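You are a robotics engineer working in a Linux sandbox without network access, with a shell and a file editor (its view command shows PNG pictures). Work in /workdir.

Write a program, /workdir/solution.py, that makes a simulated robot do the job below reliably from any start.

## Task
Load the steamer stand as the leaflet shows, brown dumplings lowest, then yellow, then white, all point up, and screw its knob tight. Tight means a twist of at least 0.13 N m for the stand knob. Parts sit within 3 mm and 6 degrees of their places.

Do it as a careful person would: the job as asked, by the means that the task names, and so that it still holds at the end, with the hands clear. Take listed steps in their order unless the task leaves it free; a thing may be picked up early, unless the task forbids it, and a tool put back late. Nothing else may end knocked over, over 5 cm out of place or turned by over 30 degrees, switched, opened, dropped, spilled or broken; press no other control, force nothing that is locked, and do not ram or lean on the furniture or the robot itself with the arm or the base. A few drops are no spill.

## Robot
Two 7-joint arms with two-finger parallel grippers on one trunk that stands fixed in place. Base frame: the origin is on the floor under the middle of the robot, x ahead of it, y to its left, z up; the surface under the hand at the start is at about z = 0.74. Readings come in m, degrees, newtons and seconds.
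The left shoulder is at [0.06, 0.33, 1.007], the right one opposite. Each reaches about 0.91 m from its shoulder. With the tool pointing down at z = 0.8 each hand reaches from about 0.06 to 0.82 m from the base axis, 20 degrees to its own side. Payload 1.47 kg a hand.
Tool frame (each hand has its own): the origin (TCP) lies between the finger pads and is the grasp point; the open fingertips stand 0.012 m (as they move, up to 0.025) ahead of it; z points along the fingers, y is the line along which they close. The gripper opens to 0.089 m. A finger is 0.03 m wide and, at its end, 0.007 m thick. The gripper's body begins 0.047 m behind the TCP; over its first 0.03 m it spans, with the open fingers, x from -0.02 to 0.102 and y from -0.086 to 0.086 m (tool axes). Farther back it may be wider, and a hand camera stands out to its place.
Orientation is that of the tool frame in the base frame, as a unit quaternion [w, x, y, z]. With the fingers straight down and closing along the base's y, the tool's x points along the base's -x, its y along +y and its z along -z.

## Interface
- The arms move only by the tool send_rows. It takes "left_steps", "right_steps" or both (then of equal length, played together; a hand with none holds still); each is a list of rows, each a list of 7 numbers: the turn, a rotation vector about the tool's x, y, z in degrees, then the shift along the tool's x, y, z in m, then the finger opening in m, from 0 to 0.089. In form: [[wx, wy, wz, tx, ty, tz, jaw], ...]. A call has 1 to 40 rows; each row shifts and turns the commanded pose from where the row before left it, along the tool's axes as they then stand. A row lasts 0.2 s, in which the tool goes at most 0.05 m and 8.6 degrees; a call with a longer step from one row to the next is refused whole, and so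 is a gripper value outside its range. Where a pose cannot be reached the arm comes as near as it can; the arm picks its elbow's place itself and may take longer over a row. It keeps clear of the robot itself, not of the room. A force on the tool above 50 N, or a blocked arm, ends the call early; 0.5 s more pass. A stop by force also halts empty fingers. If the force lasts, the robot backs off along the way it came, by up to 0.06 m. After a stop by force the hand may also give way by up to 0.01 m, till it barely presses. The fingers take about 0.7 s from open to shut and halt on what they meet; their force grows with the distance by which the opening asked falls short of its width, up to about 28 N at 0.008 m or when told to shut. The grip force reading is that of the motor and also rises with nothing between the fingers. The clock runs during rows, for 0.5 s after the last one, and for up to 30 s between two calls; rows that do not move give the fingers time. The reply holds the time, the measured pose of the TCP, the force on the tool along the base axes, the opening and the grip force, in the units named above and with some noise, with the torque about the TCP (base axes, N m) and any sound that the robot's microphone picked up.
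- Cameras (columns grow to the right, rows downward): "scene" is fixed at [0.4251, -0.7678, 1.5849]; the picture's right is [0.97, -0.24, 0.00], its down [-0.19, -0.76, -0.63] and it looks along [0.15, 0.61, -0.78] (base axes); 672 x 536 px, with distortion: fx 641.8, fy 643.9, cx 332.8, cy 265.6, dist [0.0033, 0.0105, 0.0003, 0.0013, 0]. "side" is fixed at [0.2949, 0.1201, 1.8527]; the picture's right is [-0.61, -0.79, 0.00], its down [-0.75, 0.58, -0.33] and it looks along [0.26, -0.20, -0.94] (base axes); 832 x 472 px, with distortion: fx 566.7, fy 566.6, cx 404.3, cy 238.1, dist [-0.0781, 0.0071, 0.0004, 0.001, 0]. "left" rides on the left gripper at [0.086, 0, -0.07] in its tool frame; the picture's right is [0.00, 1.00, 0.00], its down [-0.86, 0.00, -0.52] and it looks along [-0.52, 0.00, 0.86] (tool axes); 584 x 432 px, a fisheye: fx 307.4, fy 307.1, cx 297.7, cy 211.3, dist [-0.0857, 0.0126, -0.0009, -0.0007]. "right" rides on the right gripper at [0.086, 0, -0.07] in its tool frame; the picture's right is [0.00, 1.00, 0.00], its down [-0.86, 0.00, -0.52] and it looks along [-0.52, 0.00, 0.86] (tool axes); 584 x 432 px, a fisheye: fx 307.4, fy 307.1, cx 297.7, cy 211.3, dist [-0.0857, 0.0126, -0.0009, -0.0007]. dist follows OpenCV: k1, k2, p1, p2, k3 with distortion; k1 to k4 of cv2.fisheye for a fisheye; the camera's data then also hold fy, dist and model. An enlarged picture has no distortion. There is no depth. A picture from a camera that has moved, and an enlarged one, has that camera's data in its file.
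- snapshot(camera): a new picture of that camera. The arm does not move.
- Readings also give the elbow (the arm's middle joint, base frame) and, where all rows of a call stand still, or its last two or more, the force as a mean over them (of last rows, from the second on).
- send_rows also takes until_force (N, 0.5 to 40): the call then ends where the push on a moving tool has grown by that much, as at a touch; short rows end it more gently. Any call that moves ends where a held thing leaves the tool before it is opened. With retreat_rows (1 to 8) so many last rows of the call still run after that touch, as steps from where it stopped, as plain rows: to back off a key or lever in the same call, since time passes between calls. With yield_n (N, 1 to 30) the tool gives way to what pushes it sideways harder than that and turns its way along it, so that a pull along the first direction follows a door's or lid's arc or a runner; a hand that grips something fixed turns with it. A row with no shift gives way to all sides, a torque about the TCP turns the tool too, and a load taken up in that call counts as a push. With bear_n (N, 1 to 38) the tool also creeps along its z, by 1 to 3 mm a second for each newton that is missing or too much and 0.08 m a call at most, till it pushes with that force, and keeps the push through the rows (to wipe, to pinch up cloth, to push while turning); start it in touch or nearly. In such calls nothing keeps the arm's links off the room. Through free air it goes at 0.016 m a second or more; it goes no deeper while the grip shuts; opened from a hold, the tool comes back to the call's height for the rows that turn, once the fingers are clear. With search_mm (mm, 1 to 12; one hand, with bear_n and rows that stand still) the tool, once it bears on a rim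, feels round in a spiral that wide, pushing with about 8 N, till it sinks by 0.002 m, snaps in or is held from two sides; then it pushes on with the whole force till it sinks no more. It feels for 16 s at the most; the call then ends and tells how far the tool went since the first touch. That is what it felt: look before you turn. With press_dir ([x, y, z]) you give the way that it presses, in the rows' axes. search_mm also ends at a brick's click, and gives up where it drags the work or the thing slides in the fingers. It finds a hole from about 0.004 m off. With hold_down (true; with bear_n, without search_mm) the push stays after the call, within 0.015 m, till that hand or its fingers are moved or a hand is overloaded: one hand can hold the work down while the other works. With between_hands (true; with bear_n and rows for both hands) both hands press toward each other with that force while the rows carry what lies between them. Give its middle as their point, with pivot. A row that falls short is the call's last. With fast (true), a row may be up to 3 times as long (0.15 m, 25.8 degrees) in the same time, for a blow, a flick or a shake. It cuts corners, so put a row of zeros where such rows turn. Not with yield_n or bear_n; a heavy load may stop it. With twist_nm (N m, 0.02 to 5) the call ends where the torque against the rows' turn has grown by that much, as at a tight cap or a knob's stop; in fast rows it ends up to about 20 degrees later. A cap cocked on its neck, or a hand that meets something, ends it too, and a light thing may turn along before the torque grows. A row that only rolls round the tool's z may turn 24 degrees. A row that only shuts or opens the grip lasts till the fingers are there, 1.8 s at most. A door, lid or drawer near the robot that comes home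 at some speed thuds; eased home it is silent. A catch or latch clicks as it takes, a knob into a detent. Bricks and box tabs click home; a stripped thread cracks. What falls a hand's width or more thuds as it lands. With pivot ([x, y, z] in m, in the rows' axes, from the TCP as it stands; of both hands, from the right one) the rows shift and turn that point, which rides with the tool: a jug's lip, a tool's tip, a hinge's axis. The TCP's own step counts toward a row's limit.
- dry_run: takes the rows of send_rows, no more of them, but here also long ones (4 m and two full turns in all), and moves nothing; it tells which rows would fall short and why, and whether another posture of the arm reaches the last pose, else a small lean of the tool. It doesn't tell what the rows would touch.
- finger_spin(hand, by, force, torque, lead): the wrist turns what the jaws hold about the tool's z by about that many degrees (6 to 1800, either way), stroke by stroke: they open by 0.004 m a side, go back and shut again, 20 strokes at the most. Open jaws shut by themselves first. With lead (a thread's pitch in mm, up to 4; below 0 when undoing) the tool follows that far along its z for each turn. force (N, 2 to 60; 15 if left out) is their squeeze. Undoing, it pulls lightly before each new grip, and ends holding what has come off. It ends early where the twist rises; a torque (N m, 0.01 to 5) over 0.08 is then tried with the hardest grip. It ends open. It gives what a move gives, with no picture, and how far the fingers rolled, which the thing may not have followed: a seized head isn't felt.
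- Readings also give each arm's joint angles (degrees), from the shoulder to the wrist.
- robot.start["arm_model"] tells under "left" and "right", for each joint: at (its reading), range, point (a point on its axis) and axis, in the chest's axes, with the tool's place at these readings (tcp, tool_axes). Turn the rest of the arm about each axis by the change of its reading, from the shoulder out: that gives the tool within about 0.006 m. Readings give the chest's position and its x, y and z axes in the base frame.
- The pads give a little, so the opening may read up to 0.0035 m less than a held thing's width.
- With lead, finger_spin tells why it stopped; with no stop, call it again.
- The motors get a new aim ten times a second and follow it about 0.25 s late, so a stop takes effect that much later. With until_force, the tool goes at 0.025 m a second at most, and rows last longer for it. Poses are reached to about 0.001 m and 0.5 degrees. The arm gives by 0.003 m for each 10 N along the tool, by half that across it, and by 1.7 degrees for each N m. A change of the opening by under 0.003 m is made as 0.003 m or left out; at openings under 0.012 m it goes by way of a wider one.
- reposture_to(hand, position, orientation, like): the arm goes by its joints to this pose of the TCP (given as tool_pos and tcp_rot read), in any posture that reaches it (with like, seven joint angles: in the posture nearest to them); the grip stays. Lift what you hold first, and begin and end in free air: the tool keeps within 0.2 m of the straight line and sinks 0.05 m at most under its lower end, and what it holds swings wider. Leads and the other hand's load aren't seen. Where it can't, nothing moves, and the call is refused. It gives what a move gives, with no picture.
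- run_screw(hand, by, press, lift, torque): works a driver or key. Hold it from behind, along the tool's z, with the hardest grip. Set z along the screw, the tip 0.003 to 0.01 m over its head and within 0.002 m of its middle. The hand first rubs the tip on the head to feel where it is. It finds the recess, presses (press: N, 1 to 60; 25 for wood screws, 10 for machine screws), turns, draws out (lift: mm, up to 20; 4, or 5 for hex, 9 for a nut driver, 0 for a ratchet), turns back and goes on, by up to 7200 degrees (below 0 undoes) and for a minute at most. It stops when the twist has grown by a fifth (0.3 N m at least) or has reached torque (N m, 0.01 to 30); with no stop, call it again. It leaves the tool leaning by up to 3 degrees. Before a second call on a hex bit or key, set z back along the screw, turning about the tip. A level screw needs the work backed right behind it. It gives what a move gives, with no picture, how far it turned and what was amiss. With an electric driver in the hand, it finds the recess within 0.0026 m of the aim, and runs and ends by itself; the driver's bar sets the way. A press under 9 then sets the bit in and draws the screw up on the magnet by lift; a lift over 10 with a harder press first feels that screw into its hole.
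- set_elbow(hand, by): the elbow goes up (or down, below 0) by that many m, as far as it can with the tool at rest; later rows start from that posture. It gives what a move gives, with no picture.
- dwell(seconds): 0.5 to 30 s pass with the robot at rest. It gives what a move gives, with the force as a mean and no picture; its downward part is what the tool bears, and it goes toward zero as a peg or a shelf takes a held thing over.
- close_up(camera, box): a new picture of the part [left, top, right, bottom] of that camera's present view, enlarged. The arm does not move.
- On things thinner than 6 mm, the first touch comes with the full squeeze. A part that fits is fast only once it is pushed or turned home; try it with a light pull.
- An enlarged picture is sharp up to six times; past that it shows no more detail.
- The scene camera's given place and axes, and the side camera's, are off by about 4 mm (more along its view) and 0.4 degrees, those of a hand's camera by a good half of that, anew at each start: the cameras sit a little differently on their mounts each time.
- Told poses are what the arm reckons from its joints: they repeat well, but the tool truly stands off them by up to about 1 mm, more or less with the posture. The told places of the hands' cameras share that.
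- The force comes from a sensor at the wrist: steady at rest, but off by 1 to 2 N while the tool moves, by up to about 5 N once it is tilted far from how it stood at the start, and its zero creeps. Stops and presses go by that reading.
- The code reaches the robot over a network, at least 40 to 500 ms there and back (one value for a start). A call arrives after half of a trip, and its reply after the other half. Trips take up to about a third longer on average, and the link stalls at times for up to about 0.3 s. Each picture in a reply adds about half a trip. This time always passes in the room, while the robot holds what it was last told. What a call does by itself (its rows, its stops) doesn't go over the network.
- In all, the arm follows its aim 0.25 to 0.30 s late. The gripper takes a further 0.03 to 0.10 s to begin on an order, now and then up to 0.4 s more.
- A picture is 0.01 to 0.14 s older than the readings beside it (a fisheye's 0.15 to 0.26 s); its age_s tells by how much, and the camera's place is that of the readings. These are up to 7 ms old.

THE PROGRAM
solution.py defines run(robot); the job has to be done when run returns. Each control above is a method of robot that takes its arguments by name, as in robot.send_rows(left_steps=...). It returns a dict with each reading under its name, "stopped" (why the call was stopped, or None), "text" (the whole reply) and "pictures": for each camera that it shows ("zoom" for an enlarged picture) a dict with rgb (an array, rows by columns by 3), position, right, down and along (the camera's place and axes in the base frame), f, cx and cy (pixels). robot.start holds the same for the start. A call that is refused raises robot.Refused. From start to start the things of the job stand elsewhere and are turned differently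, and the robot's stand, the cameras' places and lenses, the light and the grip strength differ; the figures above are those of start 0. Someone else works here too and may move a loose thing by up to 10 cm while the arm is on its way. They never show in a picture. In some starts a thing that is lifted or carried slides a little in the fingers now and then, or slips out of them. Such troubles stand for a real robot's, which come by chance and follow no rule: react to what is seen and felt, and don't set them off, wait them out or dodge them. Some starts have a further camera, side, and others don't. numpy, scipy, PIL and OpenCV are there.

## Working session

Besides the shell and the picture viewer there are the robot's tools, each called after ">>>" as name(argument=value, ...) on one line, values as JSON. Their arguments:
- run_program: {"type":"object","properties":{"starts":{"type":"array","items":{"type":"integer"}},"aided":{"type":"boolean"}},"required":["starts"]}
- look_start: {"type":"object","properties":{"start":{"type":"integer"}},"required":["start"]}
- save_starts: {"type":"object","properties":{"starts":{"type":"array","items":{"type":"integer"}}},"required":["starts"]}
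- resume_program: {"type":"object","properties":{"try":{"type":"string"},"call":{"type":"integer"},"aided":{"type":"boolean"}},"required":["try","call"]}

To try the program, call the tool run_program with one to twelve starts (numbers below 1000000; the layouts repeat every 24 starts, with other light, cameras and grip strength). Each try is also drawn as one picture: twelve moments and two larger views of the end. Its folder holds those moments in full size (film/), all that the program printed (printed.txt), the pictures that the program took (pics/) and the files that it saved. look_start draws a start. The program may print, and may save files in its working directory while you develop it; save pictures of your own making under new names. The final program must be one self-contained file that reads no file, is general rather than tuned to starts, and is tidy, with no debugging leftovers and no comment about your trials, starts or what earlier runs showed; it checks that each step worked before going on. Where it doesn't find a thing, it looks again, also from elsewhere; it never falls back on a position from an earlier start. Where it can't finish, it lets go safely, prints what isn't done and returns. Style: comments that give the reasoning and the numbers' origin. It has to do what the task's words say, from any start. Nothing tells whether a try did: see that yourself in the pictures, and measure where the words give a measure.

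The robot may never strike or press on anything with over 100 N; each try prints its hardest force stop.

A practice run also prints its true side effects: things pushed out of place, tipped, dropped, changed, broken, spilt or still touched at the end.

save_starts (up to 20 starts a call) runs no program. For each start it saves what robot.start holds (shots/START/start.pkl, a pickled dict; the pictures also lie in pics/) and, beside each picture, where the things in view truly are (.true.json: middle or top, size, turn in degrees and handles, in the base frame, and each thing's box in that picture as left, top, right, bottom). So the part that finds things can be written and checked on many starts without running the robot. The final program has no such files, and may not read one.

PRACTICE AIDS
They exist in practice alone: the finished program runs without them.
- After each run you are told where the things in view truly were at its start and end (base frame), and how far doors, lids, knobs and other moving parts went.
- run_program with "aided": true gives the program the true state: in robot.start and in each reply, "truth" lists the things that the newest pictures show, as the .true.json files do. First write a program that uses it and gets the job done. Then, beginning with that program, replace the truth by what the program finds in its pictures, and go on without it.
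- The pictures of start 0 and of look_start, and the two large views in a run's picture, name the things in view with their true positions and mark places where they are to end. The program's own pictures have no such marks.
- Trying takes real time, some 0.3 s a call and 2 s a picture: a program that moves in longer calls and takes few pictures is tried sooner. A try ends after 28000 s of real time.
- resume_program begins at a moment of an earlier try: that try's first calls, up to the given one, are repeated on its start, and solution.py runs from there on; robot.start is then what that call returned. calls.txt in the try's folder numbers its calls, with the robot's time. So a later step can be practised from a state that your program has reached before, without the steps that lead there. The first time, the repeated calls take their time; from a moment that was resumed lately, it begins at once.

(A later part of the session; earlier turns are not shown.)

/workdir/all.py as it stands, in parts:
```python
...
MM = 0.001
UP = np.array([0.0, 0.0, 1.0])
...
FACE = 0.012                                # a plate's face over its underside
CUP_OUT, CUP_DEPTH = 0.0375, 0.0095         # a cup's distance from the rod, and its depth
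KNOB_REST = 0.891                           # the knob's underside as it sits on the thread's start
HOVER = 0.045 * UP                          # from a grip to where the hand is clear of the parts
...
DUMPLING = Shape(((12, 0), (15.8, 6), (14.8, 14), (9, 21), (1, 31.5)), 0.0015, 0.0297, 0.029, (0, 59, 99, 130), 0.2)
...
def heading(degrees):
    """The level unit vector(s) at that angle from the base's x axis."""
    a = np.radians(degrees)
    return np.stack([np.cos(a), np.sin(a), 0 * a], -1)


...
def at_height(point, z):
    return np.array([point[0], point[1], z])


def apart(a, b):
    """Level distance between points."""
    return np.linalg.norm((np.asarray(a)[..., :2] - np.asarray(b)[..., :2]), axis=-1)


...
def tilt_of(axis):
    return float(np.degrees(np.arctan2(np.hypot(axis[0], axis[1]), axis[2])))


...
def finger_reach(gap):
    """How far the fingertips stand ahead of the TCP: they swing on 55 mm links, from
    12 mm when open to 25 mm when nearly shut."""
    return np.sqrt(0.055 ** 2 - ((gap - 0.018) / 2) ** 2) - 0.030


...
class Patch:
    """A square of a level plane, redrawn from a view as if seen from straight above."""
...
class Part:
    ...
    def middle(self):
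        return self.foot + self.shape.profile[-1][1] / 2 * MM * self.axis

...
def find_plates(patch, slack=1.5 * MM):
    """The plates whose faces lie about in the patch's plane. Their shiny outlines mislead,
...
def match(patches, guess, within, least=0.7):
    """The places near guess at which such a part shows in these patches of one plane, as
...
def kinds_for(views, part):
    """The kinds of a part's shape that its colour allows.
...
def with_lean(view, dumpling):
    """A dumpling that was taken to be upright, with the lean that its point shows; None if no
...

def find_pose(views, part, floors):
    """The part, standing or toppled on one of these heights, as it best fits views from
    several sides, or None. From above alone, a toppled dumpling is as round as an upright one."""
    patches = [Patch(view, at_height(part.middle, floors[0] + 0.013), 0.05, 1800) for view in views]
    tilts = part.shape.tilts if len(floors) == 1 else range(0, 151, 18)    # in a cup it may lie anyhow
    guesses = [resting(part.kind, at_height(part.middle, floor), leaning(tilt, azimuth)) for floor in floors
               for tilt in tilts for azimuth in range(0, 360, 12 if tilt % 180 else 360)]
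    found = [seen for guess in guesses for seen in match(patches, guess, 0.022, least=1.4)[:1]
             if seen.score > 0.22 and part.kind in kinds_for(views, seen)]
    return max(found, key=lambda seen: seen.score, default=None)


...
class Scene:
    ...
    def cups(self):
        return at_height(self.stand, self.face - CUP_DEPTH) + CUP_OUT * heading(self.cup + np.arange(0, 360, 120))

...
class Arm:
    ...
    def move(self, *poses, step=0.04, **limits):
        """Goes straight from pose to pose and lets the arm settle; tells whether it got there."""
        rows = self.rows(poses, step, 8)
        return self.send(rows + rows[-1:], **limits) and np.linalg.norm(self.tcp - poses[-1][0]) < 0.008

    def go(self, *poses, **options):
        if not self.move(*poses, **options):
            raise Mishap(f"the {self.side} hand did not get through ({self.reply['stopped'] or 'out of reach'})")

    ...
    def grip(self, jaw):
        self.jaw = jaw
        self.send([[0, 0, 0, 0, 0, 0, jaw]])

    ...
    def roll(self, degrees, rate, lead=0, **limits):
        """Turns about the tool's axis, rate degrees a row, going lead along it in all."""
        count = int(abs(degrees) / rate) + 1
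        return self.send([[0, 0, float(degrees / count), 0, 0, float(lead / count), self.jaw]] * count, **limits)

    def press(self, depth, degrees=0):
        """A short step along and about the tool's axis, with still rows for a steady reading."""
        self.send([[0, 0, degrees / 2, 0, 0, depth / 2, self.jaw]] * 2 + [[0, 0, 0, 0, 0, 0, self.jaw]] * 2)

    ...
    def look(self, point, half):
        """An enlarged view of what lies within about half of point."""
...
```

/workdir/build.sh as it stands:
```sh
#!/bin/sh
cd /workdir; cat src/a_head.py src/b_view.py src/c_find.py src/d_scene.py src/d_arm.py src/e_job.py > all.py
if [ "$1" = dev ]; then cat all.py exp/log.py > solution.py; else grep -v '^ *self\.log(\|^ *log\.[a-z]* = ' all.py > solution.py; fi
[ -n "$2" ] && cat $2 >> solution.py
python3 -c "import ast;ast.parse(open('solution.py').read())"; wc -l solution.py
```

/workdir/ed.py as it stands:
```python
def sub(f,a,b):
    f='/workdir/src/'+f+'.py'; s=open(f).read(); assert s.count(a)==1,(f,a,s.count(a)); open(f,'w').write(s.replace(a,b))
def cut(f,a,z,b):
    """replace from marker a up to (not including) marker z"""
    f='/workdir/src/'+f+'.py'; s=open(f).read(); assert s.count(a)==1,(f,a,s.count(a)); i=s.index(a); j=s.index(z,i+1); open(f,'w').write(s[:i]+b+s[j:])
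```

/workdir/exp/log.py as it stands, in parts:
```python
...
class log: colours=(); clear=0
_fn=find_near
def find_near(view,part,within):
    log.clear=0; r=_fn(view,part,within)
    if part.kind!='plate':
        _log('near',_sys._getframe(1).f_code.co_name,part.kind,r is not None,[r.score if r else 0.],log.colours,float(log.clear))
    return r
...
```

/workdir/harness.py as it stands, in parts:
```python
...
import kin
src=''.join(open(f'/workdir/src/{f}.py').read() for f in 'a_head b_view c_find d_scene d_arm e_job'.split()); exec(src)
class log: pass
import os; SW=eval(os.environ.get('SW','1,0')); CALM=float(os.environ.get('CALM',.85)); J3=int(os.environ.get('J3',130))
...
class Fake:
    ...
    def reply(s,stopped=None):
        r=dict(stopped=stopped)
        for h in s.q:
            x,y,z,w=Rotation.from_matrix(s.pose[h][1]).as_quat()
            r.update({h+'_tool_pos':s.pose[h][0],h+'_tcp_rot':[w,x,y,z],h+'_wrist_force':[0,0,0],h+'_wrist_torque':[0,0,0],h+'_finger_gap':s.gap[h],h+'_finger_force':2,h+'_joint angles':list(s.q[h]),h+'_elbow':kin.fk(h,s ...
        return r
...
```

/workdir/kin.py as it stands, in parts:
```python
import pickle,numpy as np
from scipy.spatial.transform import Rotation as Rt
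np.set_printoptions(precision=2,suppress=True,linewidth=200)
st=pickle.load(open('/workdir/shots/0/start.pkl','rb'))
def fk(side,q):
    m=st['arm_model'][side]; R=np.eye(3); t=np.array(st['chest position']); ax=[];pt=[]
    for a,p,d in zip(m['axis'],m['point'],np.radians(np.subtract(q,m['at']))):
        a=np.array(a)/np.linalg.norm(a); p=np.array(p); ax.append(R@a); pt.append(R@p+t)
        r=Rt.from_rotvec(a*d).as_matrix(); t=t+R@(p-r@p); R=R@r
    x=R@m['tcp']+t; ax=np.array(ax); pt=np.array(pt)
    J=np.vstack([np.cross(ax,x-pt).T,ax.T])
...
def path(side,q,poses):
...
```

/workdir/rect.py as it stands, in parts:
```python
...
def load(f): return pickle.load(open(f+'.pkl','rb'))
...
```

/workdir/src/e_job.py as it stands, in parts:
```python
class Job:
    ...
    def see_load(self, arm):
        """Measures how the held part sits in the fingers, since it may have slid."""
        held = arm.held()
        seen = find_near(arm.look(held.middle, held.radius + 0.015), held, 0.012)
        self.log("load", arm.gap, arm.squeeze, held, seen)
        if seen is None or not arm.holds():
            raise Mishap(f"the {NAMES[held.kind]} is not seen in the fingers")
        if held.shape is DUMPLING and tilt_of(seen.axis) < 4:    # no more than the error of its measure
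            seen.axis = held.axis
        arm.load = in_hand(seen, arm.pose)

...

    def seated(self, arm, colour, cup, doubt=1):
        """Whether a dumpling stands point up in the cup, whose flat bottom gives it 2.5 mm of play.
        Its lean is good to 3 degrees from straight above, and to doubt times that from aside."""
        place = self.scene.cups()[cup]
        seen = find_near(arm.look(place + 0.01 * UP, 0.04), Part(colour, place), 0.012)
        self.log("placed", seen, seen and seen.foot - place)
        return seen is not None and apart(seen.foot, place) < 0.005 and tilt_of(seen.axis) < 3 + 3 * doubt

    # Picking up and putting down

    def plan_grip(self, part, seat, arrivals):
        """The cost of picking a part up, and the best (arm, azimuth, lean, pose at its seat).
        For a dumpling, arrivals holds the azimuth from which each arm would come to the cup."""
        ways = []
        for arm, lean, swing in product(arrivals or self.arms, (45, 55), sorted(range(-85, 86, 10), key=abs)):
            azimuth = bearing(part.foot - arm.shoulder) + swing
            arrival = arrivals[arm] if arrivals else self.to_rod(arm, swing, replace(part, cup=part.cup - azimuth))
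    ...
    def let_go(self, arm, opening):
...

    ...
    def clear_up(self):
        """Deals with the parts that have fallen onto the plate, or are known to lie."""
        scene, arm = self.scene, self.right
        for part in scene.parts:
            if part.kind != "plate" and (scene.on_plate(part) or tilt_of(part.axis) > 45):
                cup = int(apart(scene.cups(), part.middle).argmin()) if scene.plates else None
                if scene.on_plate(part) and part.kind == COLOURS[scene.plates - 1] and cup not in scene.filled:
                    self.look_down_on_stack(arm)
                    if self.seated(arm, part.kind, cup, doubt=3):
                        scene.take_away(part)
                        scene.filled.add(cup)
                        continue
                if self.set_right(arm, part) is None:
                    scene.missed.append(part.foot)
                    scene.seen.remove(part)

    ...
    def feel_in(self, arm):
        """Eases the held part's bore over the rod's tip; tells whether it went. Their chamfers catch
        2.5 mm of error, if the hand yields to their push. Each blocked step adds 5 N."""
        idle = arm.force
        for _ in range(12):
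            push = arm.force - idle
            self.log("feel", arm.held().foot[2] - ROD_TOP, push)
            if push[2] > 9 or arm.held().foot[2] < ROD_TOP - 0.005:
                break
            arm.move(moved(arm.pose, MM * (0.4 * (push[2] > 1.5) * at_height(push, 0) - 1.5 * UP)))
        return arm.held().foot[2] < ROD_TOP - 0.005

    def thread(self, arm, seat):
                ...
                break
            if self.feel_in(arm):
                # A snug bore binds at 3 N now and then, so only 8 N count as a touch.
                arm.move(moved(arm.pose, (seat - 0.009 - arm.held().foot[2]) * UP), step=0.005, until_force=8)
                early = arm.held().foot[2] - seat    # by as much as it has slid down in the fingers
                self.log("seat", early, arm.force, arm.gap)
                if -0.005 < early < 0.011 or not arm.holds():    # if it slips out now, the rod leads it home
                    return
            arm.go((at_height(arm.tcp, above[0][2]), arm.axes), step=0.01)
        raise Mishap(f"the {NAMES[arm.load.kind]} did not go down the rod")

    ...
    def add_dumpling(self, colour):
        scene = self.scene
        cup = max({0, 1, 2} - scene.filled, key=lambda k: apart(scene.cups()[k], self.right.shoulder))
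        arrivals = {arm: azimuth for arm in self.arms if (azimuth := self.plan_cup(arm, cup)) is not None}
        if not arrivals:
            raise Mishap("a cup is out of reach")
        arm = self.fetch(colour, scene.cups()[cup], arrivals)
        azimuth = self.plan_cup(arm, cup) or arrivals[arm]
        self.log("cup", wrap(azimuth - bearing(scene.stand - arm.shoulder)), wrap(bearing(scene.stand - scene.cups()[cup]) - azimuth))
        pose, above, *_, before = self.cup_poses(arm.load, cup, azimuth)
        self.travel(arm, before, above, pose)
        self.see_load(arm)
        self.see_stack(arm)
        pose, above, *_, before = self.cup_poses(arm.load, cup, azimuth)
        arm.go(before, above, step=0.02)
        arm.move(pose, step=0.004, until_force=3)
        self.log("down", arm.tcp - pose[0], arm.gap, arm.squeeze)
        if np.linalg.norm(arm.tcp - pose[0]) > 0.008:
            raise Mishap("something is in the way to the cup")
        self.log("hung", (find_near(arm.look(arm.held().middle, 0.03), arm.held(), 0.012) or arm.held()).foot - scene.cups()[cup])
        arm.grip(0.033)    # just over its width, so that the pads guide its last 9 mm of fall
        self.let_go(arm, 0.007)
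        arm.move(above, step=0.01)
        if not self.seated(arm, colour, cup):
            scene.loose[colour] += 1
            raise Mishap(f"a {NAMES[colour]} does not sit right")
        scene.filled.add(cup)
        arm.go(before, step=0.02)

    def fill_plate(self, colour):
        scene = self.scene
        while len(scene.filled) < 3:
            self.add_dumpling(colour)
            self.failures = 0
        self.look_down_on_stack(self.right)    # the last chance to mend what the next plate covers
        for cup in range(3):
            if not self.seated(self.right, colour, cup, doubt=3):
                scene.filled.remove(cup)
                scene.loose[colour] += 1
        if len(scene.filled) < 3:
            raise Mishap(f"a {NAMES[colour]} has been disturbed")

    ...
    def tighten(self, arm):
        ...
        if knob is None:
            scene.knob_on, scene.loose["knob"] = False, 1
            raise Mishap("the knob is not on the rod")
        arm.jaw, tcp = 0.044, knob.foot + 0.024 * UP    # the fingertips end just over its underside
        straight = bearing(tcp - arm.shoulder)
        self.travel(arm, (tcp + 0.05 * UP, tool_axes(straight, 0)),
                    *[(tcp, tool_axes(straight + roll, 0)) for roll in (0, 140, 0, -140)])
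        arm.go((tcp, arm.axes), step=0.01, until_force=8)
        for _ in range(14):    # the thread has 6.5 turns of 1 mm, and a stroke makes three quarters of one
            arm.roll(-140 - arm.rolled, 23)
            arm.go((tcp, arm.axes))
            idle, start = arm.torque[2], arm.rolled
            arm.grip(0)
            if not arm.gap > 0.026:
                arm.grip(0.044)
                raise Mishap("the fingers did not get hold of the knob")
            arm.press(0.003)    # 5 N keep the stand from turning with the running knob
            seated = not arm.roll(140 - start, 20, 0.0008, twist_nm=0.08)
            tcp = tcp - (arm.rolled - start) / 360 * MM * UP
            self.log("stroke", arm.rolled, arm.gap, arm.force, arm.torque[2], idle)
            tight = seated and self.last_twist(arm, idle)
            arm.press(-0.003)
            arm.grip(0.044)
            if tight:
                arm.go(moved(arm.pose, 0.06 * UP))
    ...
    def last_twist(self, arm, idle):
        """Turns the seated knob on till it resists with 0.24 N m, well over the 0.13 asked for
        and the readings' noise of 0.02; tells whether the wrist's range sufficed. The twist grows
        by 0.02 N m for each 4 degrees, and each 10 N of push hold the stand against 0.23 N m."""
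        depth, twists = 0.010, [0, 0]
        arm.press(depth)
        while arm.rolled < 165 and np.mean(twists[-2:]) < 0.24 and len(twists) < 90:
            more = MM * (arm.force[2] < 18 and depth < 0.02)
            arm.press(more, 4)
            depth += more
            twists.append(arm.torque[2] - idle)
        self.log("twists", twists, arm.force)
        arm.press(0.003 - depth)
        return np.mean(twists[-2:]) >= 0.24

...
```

```bash
cd /workdir; cat > /tmp/e8.py <<'EOF'
import sys,re; sys.path.insert(0,'/workdir')
from ed import *
cut('c_find','def find_near(','def find_pose(','''def find_near(view, part, within, across=None):
    """The part as a close view shows it, about upright and near its supposed place, or None.
    Between pads that close along across, a part shows poorly, but it cannot be off that way."""
    if part.kind == "plate":    # the hand's mask is generous, and would cover holes that show beside the fingers
        found = find_plates(Patch(view, part.foot + FACE * part.axis, within + 0.065, 2200, masked=False))
        return next((plate for plate in found if apart(plate.foot, part.foot) < within), None)
    found, least = match([Patch(view, part.middle, within + 0.026, 3000)], part, within, least=0.6), 0.17
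    if across is not None:
        found, least = [seen for seen in found if abs((seen.foot - part.foot) @ across) < 0.0018], 0.11
    for seen in found[:3]:
        if seen.score > least and (across is not None or part.kind in kinds_for([view], seen)):
            return with_lean(view, seen) if part.shape is DUMPLING else seen
    return None


''')
sub('e_job','''        held = arm.held()
        seen = find_near(arm.look(held.middle, held.radius + 0.015), held, 0.012)
''','''        arm.load.foot[1] -= arm.load.middle[1]    # the pads have centred it
        view = arm.look(arm.held().middle, arm.load.radius + 0.015)
        held = arm.held()
        seen = find_near(view, held, 0.012, across=arm.axes[:, 1])
''')
cut('e_job','    def seated(','    # Picking up','''    def off_cup(self, arm, colour, cup, doubt=1):
        """How far a dumpling stands from its cup's middle; endless unless it is point up. Its lean
        is good to 3 degrees from straight above, and to doubt times that from aside."""
        place = self.scene.cups()[cup]
        seen = find_near(arm.look(place + 0.01 * UP, 0.04), Part(colour, place), 0.012)
        self.log("placed", seen, seen and seen.foot - place)
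        return apart(seen.foot, place) if seen and tilt_of(seen.axis) < 3 + 3 * doubt else np.inf

''')
sub('e_job','if self.seated(arm, part.kind, cup, doubt=3):','if self.off_cup(arm, part.kind, cup, doubt=3) < PLAY:')
sub('e_job','if not self.seated(self.right, colour, cup, doubt=3):','if self.off_cup(self.right, colour, cup, doubt=3) > PLAY:')
cut('e_job','        self.log("hung"','            scene.loose[colour] += 1\n            raise','''        arm.grip(0.033)    # just over its width, so that the pads guide its last 9 mm of fall
        self.log("fell", _rel(arm, colour), arm.gap, arm.squeeze)
        self.let_go(arm, 0.007)
        arm.move(above, step=0.01)
        off = self.off_cup(arm, colour, cup)
        if 0.0016 < off < PLAY:    # it bounces toward one finger or the other, so they can centre it
            arm.move(pose, step=0.004, until_force=3)
            arm.grip(0.031)
            self.log("nudge", _rel(arm, colour), arm.gap, arm.squeeze)
            arm.grip(0.037)
            arm.move(above, step=0.01)
            off = self.off_cup(arm, colour, cup)
        if off > PLAY:
''')
sub('a_head','KNOB_REST =','PLAY = 0.005                                # a dumpling\'s 3 mm of play in it, and the error of measuring\nKNOB_REST =')
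sub('e_job','Each blocked step adds 5 N.','Each blocked step adds some 1.5 N.')
sub('e_job','            arm.go((at_height(arm.tcp, above[0][2]), arm.axes), step=0.01)','            arm.move((at_height(arm.tcp, above[0][2] + 0.01), arm.axes), step=0.01)')
sub('e_job','for _ in range(14):    # the thread','for stroke in range(14):    # the thread')
cut('e_job','            arm.press(0.003)    #','            arm.grip(0.044)\n            if tight','''            # 5 N start the thread; up to 14 N then keep the stand from turning along when the knob seats.
            depth = min(3 + 1.5 * stroke, 9) * MM
            arm.press(depth)
            seated = not arm.roll(140 - start, 20, 0.0008, twist_nm=0.08)
            tcp = tcp - (arm.rolled - start) / 360 * MM * UP
            self.log("stroke", arm.rolled, arm.gap, arm.force, arm.torque[2], idle, _yaw(arm))
            if not seated:    # a stop takes the push off by itself
                arm.press(-depth)
            tight = seated and self.last_twist(arm, idle)
''')
sub('e_job','        arm.press(0.003 - depth)','        arm.press(-depth)')
sub('e_job','self.log("twists", twists, arm.force)','self.log("twists", twists, arm.force, _yaw(arm))')
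EOF
python3 /tmp/e8.py; cat >> exp/log.py <<'EOF'
def _rel(a,c):
    T=[t for t in a.reply.get('truth',[]) if c in t['name']]
    if not T: return None
    p=a.tcp+a.axes@(-.015,0,finger_reach(a.gap)); t=min(T,key=lambda t:np.linalg.norm(t['centre']-p)); e=(t['centre']-p)*1e3
    return '(%.1f %.1f %.1f) tilt%d'%(e@heading(a.azimuth),e@heading(a.azimuth+90),e[2],t['tilt'])
def _yaw(a): return [t['yaw'] for t in a.reply.get('truth',[]) if t['name'].endswith('stand')]
EOF
sed -i 's/^def find_near(view,part,within):/def find_near(view,part,within,across=None):/; s/r=_fn(view,part,within)/r=_fn(view,part,within,across)/' exp/log.py; sed -i 's/^def find_near(view,part,within):/def find_near(view,part,within,across=None):/; s/^class log: pass/class log: pass\n_rel=_yaw=lambda *a:0/' harness.py; python3 harness.py 2; ./build.sh dev
```

```text
25 max j 128 (lpling>fetch>travel>use>park>rise) n>130: 0 smin 0.023 thread dq 67 elbow 1.09 hops 13 [] calls 359 cpu 48 []
28 max j 127 (radd_dumpling>fetch>travel) n>130: 0 smin 0.020 thread dq 64 elbow 1.02 hops 15 [] calls 363 cpu 46 []
1617 solution.py
```

>>> run_program(starts=[39,48,49,53], aided=true)

```text
start 39: the program ran to its end; ended at 836 s after 541 calls; force stops 0; side effects: none; picture: runs/040_start39/film.png
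truly, at the start (base frame, m): steamer stand middle [0.65, 0.143, 0.819], turned -64.0 degrees; steamer plate middle [0.6, 0.431, 0.755], turned -93.0 degrees; brown dumpling middle [0.547, -0.026, 0.759], turned 89.0 degrees; brown dumpling middle [0.63, -0.098, 0.759], turned 129.0 degrees; brown dumpling middle [0.703, -0.22, 0.759], turned -66.0 degrees; spacer sleeve middle [0.521, -0.248, 0.755], turned 89.0 degrees; steamer plate middle [0.742, 0.505, 0.755], turned -93.0 degrees; yellow dumpling middle [0.631, -0.028, 0.759], turned 98.0 degrees; yellow dumpling middle [0.75, -0.141, 0.759], turned 109.0 degrees; yellow dumpling middle [0.543, -0.166, 0.759], turned 178.0 degrees; spacer sleeve middle [0.587, -0.25, 0.755], turned 89.0 degrees; steamer plate middle [0.734, 0.345, 0.755], turned -93.0 degrees; white dumpling middle [0.821, -0.252, 0.755], turned 96.0 degrees; white dumpling middle [0.545, -0.096, 0.759], turned 147.0 degrees; white dumpling middle [0.628, -0.168, 0.759], turned -173.0 degrees; spacer sleeve middle [0.653, -0.251, 0.755], turned 89.0 degrees
truly, at the end (base frame, m): steamer stand middle [0.653, 0.142, 0.819], turned -77.0 degrees; steamer plate middle [0.653, 0.143, 0.809], turned -125.0 degrees; brown dumpling middle [0.656, 0.181, 0.772], turned 60.0 degrees; brown dumpling middle [0.618, 0.127, 0.772], turned 139.0 degrees; brown dumpling middle [0.685, 0.122, 0.772], turned -43.0 degrees; spacer sleeve middle [0.653, 0.143, 0.787], turned 99.0 degrees; steamer plate middle [0.653, 0.142, 0.853], turned -125.0 degrees; yellow dumpling middle [0.682, 0.122, 0.816], turned 102.0 degrees; yellow dumpling middle [0.657, 0.18, 0.816], turned 107.0 degrees; yellow dumpling middle [0.619, 0.128, 0.816], turned -178.0 degrees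; spacer sleeve middle [0.653, 0.143, 0.831], turned 109.0 degrees; steamer plate middle [0.653, 0.142, 0.765], turned -125.0 degrees; white dumpling middle [0.656, 0.18, 0.86], turned 118.0 degrees; white dumpling middle [0.683, 0.121, 0.86], turned 149.0 degrees; white dumpling middle [0.619, 0.127, 0.86], turned -169.0 degrees; spacer sleeve middle [0.653, 0.142, 0.875], turned 111.0 degrees
The stand is loaded and its knob is tight.

start 48: the program ran to its end; ended at 1030 s after 538 calls; force stops 0; side effects: none; picture: runs/040_start48/film.png
truly, at the start (base frame, m): steamer stand middle [0.645, -0.067, 0.819], turned -99.0 degrees; steamer plate middle [0.534, 0.206, 0.755], turned -87.0 degrees; brown dumpling middle [0.496, -0.224, 0.759], turned 87.0 degrees; brown dumpling middle [0.577, -0.298, 0.759], turned 127.0 degrees; brown dumpling middle [0.863, -0.426, 0.755], turned 159.0 degrees; spacer sleeve middle [0.465, -0.445, 0.755], turned 87.0 degrees; steamer plate middle [0.668, 0.293, 0.755], turned -87.0 degrees; yellow dumpling middle [0.581, -0.228, 0.759], turned 96.0 degrees; yellow dumpling middle [0.752, -0.227, 0.755], turned 174.0 degrees; yellow dumpling middle [0.489, -0.364, 0.759], turned 176.0 degrees; spacer sleeve middle [0.531, -0.449, 0.755], turned 87.0 degrees; steamer plate middle [0.676, 0.133, 0.755], turned -87.0 degrees; white dumpling middle [0.65, -0.302, 0.759], turned -157.0 degrees; white dumpling middle [0.492, -0.294, 0.759], turned 145.0 degrees; white dumpling middle [0.574, -0.368, 0.759], turned -175.0 degrees; spacer sleeve middle [0.597, -0.452, 0.755], turned 87.0 degrees
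truly, at the end (base frame, m): steamer stand middle [0.647, -0.066, 0.819], turned -104.0 degrees; steamer plate middle [0.647, -0.066, 0.809], turned -130.0 degrees; brown dumpling middle [0.655, -0.03, 0.772], turned 63.0 degrees; brown dumpling middle [0.675, -0.09, 0.772], turned -178.0 degrees; brown dumpling middle [0.612, -0.079, 0.772], turned 169.0 degrees; spacer sleeve middle [0.647, -0.066, 0.875], turned 106.0 degrees; steamer plate middle [0.647, -0.067, 0.765], turned -130.0 degrees; yellow dumpling middle [0.676, -0.093, 0.816], turned 142.0 degrees; yellow dumpling middle [0.612, -0.077, 0.816], turned 170.0 degrees; yellow dumpling middle [0.653, -0.03, 0.816], turned 172.0 degrees; spacer sleeve middle [0.648, -0.067, 0.787], turned 125.0 degrees; steamer plate middle [0.647, -0.067, 0.853], turned -131.0 degrees; white dumpling middle [0.675, -0.091, 0.86], turned -112.0 degrees; white dumpling middle [0.612, -0.077, 0.86], turned 161.0 degrees; white dumpling middle [0.656, -0.031, 0.86], turned 173.0 degrees; spacer sleeve middle [0.647, -0.066, 0.831], turned 123.0 degrees
The stand is loaded and its knob is tight.

start 49: the program ran to its end; ended at 1248 s after 730 calls; force stops 0; side effects: none; picture: runs/040_start49/film.png
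truly, at the start (base frame, m): steamer stand middle [0.628, 0.048, 0.819], turned -89.0 degrees; steamer plate middle [0.536, 0.312, 0.755], turned -85.0 degrees; brown dumpling middle [0.493, -0.084, 0.759], turned 90.0 degrees; brown dumpling middle [0.579, -0.153, 0.759], turned 130.0 degrees; brown dumpling middle [0.65, -0.127, 0.759], turned 98.0 degrees; spacer sleeve middle [0.474, -0.307, 0.755], turned 90.0 degrees; steamer plate middle [0.665, 0.405, 0.755], turned -85.0 degrees; yellow dumpling middle [0.578, -0.083, 0.759], turned 99.0 degrees; yellow dumpling middle [0.65, -0.281, 0.759], turned 96.0 degrees; yellow dumpling middle [0.494, -0.224, 0.759], turned 179.0 degrees; spacer sleeve middle [0.54, -0.307, 0.755], turned 90.0 degrees; steamer plate middle [0.681, 0.246, 0.755], turned -85.0 degrees; white dumpling middle [0.647, -0.062, 0.759], turned -148.0 degrees; white dumpling middle [0.494, -0.154, 0.759], turned 148.0 degrees; white dumpling middle [0.579, -0.223, 0.759], turned -172.0 degrees; spacer sleeve middle [0.606, -0.306, 0.755], turned 90.0 degrees
truly, at the end (base frame, m): steamer stand middle [0.63, 0.045, 0.819], turned -101.0 degrees; steamer plate middle [0.63, 0.045, 0.809], turned -129.0 degrees; brown dumpling middle [0.635, 0.082, 0.772], turned 50.0 degrees; brown dumpling middle [0.594, 0.031, 0.772], turned 129.0 degrees; brown dumpling middle [0.659, 0.02, 0.772], turned 130.0 degrees; spacer sleeve middle [0.63, 0.045, 0.875], turned 123.0 degrees; steamer plate middle [0.63, 0.045, 0.765], turned -129.0 degrees; yellow dumpling middle [0.635, 0.082, 0.816], turned 57.0 degrees; yellow dumpling middle [0.593, 0.033, 0.816], turned 117.0 degrees; yellow dumpling middle [0.658, 0.023, 0.816], turned -145.0 degrees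; spacer sleeve middle [0.63, 0.046, 0.787], turned 103.0 degrees; steamer plate middle [0.63, 0.045, 0.853], turned -129.0 degrees; white dumpling middle [0.655, 0.023, 0.86], turned -136.0 degrees; white dumpling middle [0.595, 0.033, 0.86], turned 146.0 degrees; white dumpling middle [0.635, 0.083, 0.86], turned 172.0 degrees; spacer sleeve middle [0.63, 0.046, 0.831], turned 103.0 degrees
Looking again: the fingers did not get hold of the brown dumpling.
Looking again: the fingers did not get hold of the yellow dumpling.
Looking again: the knob did not go down the rod.
The stand is loaded and its knob is tight.

start 53: the program ran to its end; ended at 1148 s after 744 calls; force stops 0; side effects: none; picture: runs/040_start53/film.png
truly, at the start (base frame, m): steamer stand middle [0.594, 0.107, 0.819], turned -7.0 degrees; steamer plate middle [0.536, 0.366, 0.755], turned -94.0 degrees; brown dumpling middle [0.488, -0.049, 0.759], turned 92.0 degrees; brown dumpling middle [0.576, -0.116, 0.759], turned 132.0 degrees; brown dumpling middle [0.708, -0.224, 0.759], turned 129.0 degrees; spacer sleeve middle [0.477, -0.273, 0.755], turned 92.0 degrees; steamer plate middle [0.679, 0.436, 0.755], turned -94.0 degrees; yellow dumpling middle [0.573, -0.046, 0.759], turned 101.0 degrees; yellow dumpling middle [0.824, -0.184, 0.755], turned 61.0 degrees; yellow dumpling middle [0.494, -0.189, 0.759], turned -179.0 degrees; spacer sleeve middle [0.543, -0.27, 0.755], turned 92.0 degrees; steamer plate middle [0.668, 0.276, 0.755], turned -94.0 degrees; white dumpling middle [0.759, -0.063, 0.755], turned -147.0 degrees; white dumpling middle [0.491, -0.119, 0.759], turned 150.0 degrees; white dumpling middle [0.579, -0.186, 0.759], turned -170.0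 degrees; spacer sleeve middle [0.609, -0.268, 0.755], turned 92.0 degrees
truly, at the end (base frame, m): steamer stand middle [0.596, 0.106, 0.819], turned -13.0 degrees; steamer plate middle [0.596, 0.106, 0.809], turned -118.0 degrees; brown dumpling middle [0.593, 0.144, 0.772], turned 72.0 degrees; brown dumpling middle [0.628, 0.089, 0.772], turned -177.0 degrees; brown dumpling middle [0.563, 0.085, 0.772], turned 153.0 degrees; spacer sleeve middle [0.596, 0.106, 0.831], turned 133.0 degrees; steamer plate middle [0.596, 0.106, 0.853], turned -119.0 degrees; yellow dumpling middle [0.596, 0.143, 0.816], turned 89.0 degrees; yellow dumpling middle [0.564, 0.088, 0.816], turned 65.0 degrees; yellow dumpling middle [0.629, 0.088, 0.816], turned -132.0 degrees; spacer sleeve middle [0.596, 0.106, 0.875], turned 100.0 degrees; steamer plate middle [0.596, 0.106, 0.765], turned -117.0 degrees; white dumpling middle [0.564, 0.088, 0.86], turned -148.0 degrees; white dumpling middle [0.628, 0.088, 0.86], turned -163.0 degrees; white dumpling middle [0.595, 0.145, 0.86], turned 176.0 degrees; spacer sleeve middle [0.596, 0.106, 0.787], turned 124.0 degrees
Looking again: the brown dumpling is not where it was seen.
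Looking again: the rod is not where it was.
Looking again: the rod is not where it was.
The stand is loaded and its knob is tight.
```

```bash
cd /workdir && mkdir -p old/src7 && cp src/* old/src7/ && wc -l src/* && ls runs | tail -20
```

```text
  141 src/a_head.py
  148 src/b_view.py
  271 src/c_find.py
  256 src/d_arm.py
  165 src/d_scene.py
  565 src/e_job.py
 1546 total
033_start27
033_start28
034_start25
034_start28
034_start29
034_start30
035_start30
036_start30
037_start30
038_start28
038_start30
038_start31
038_start34
039_start26
039_start36
039_start39
040_start39
040_start48
040_start49
040_start53
```

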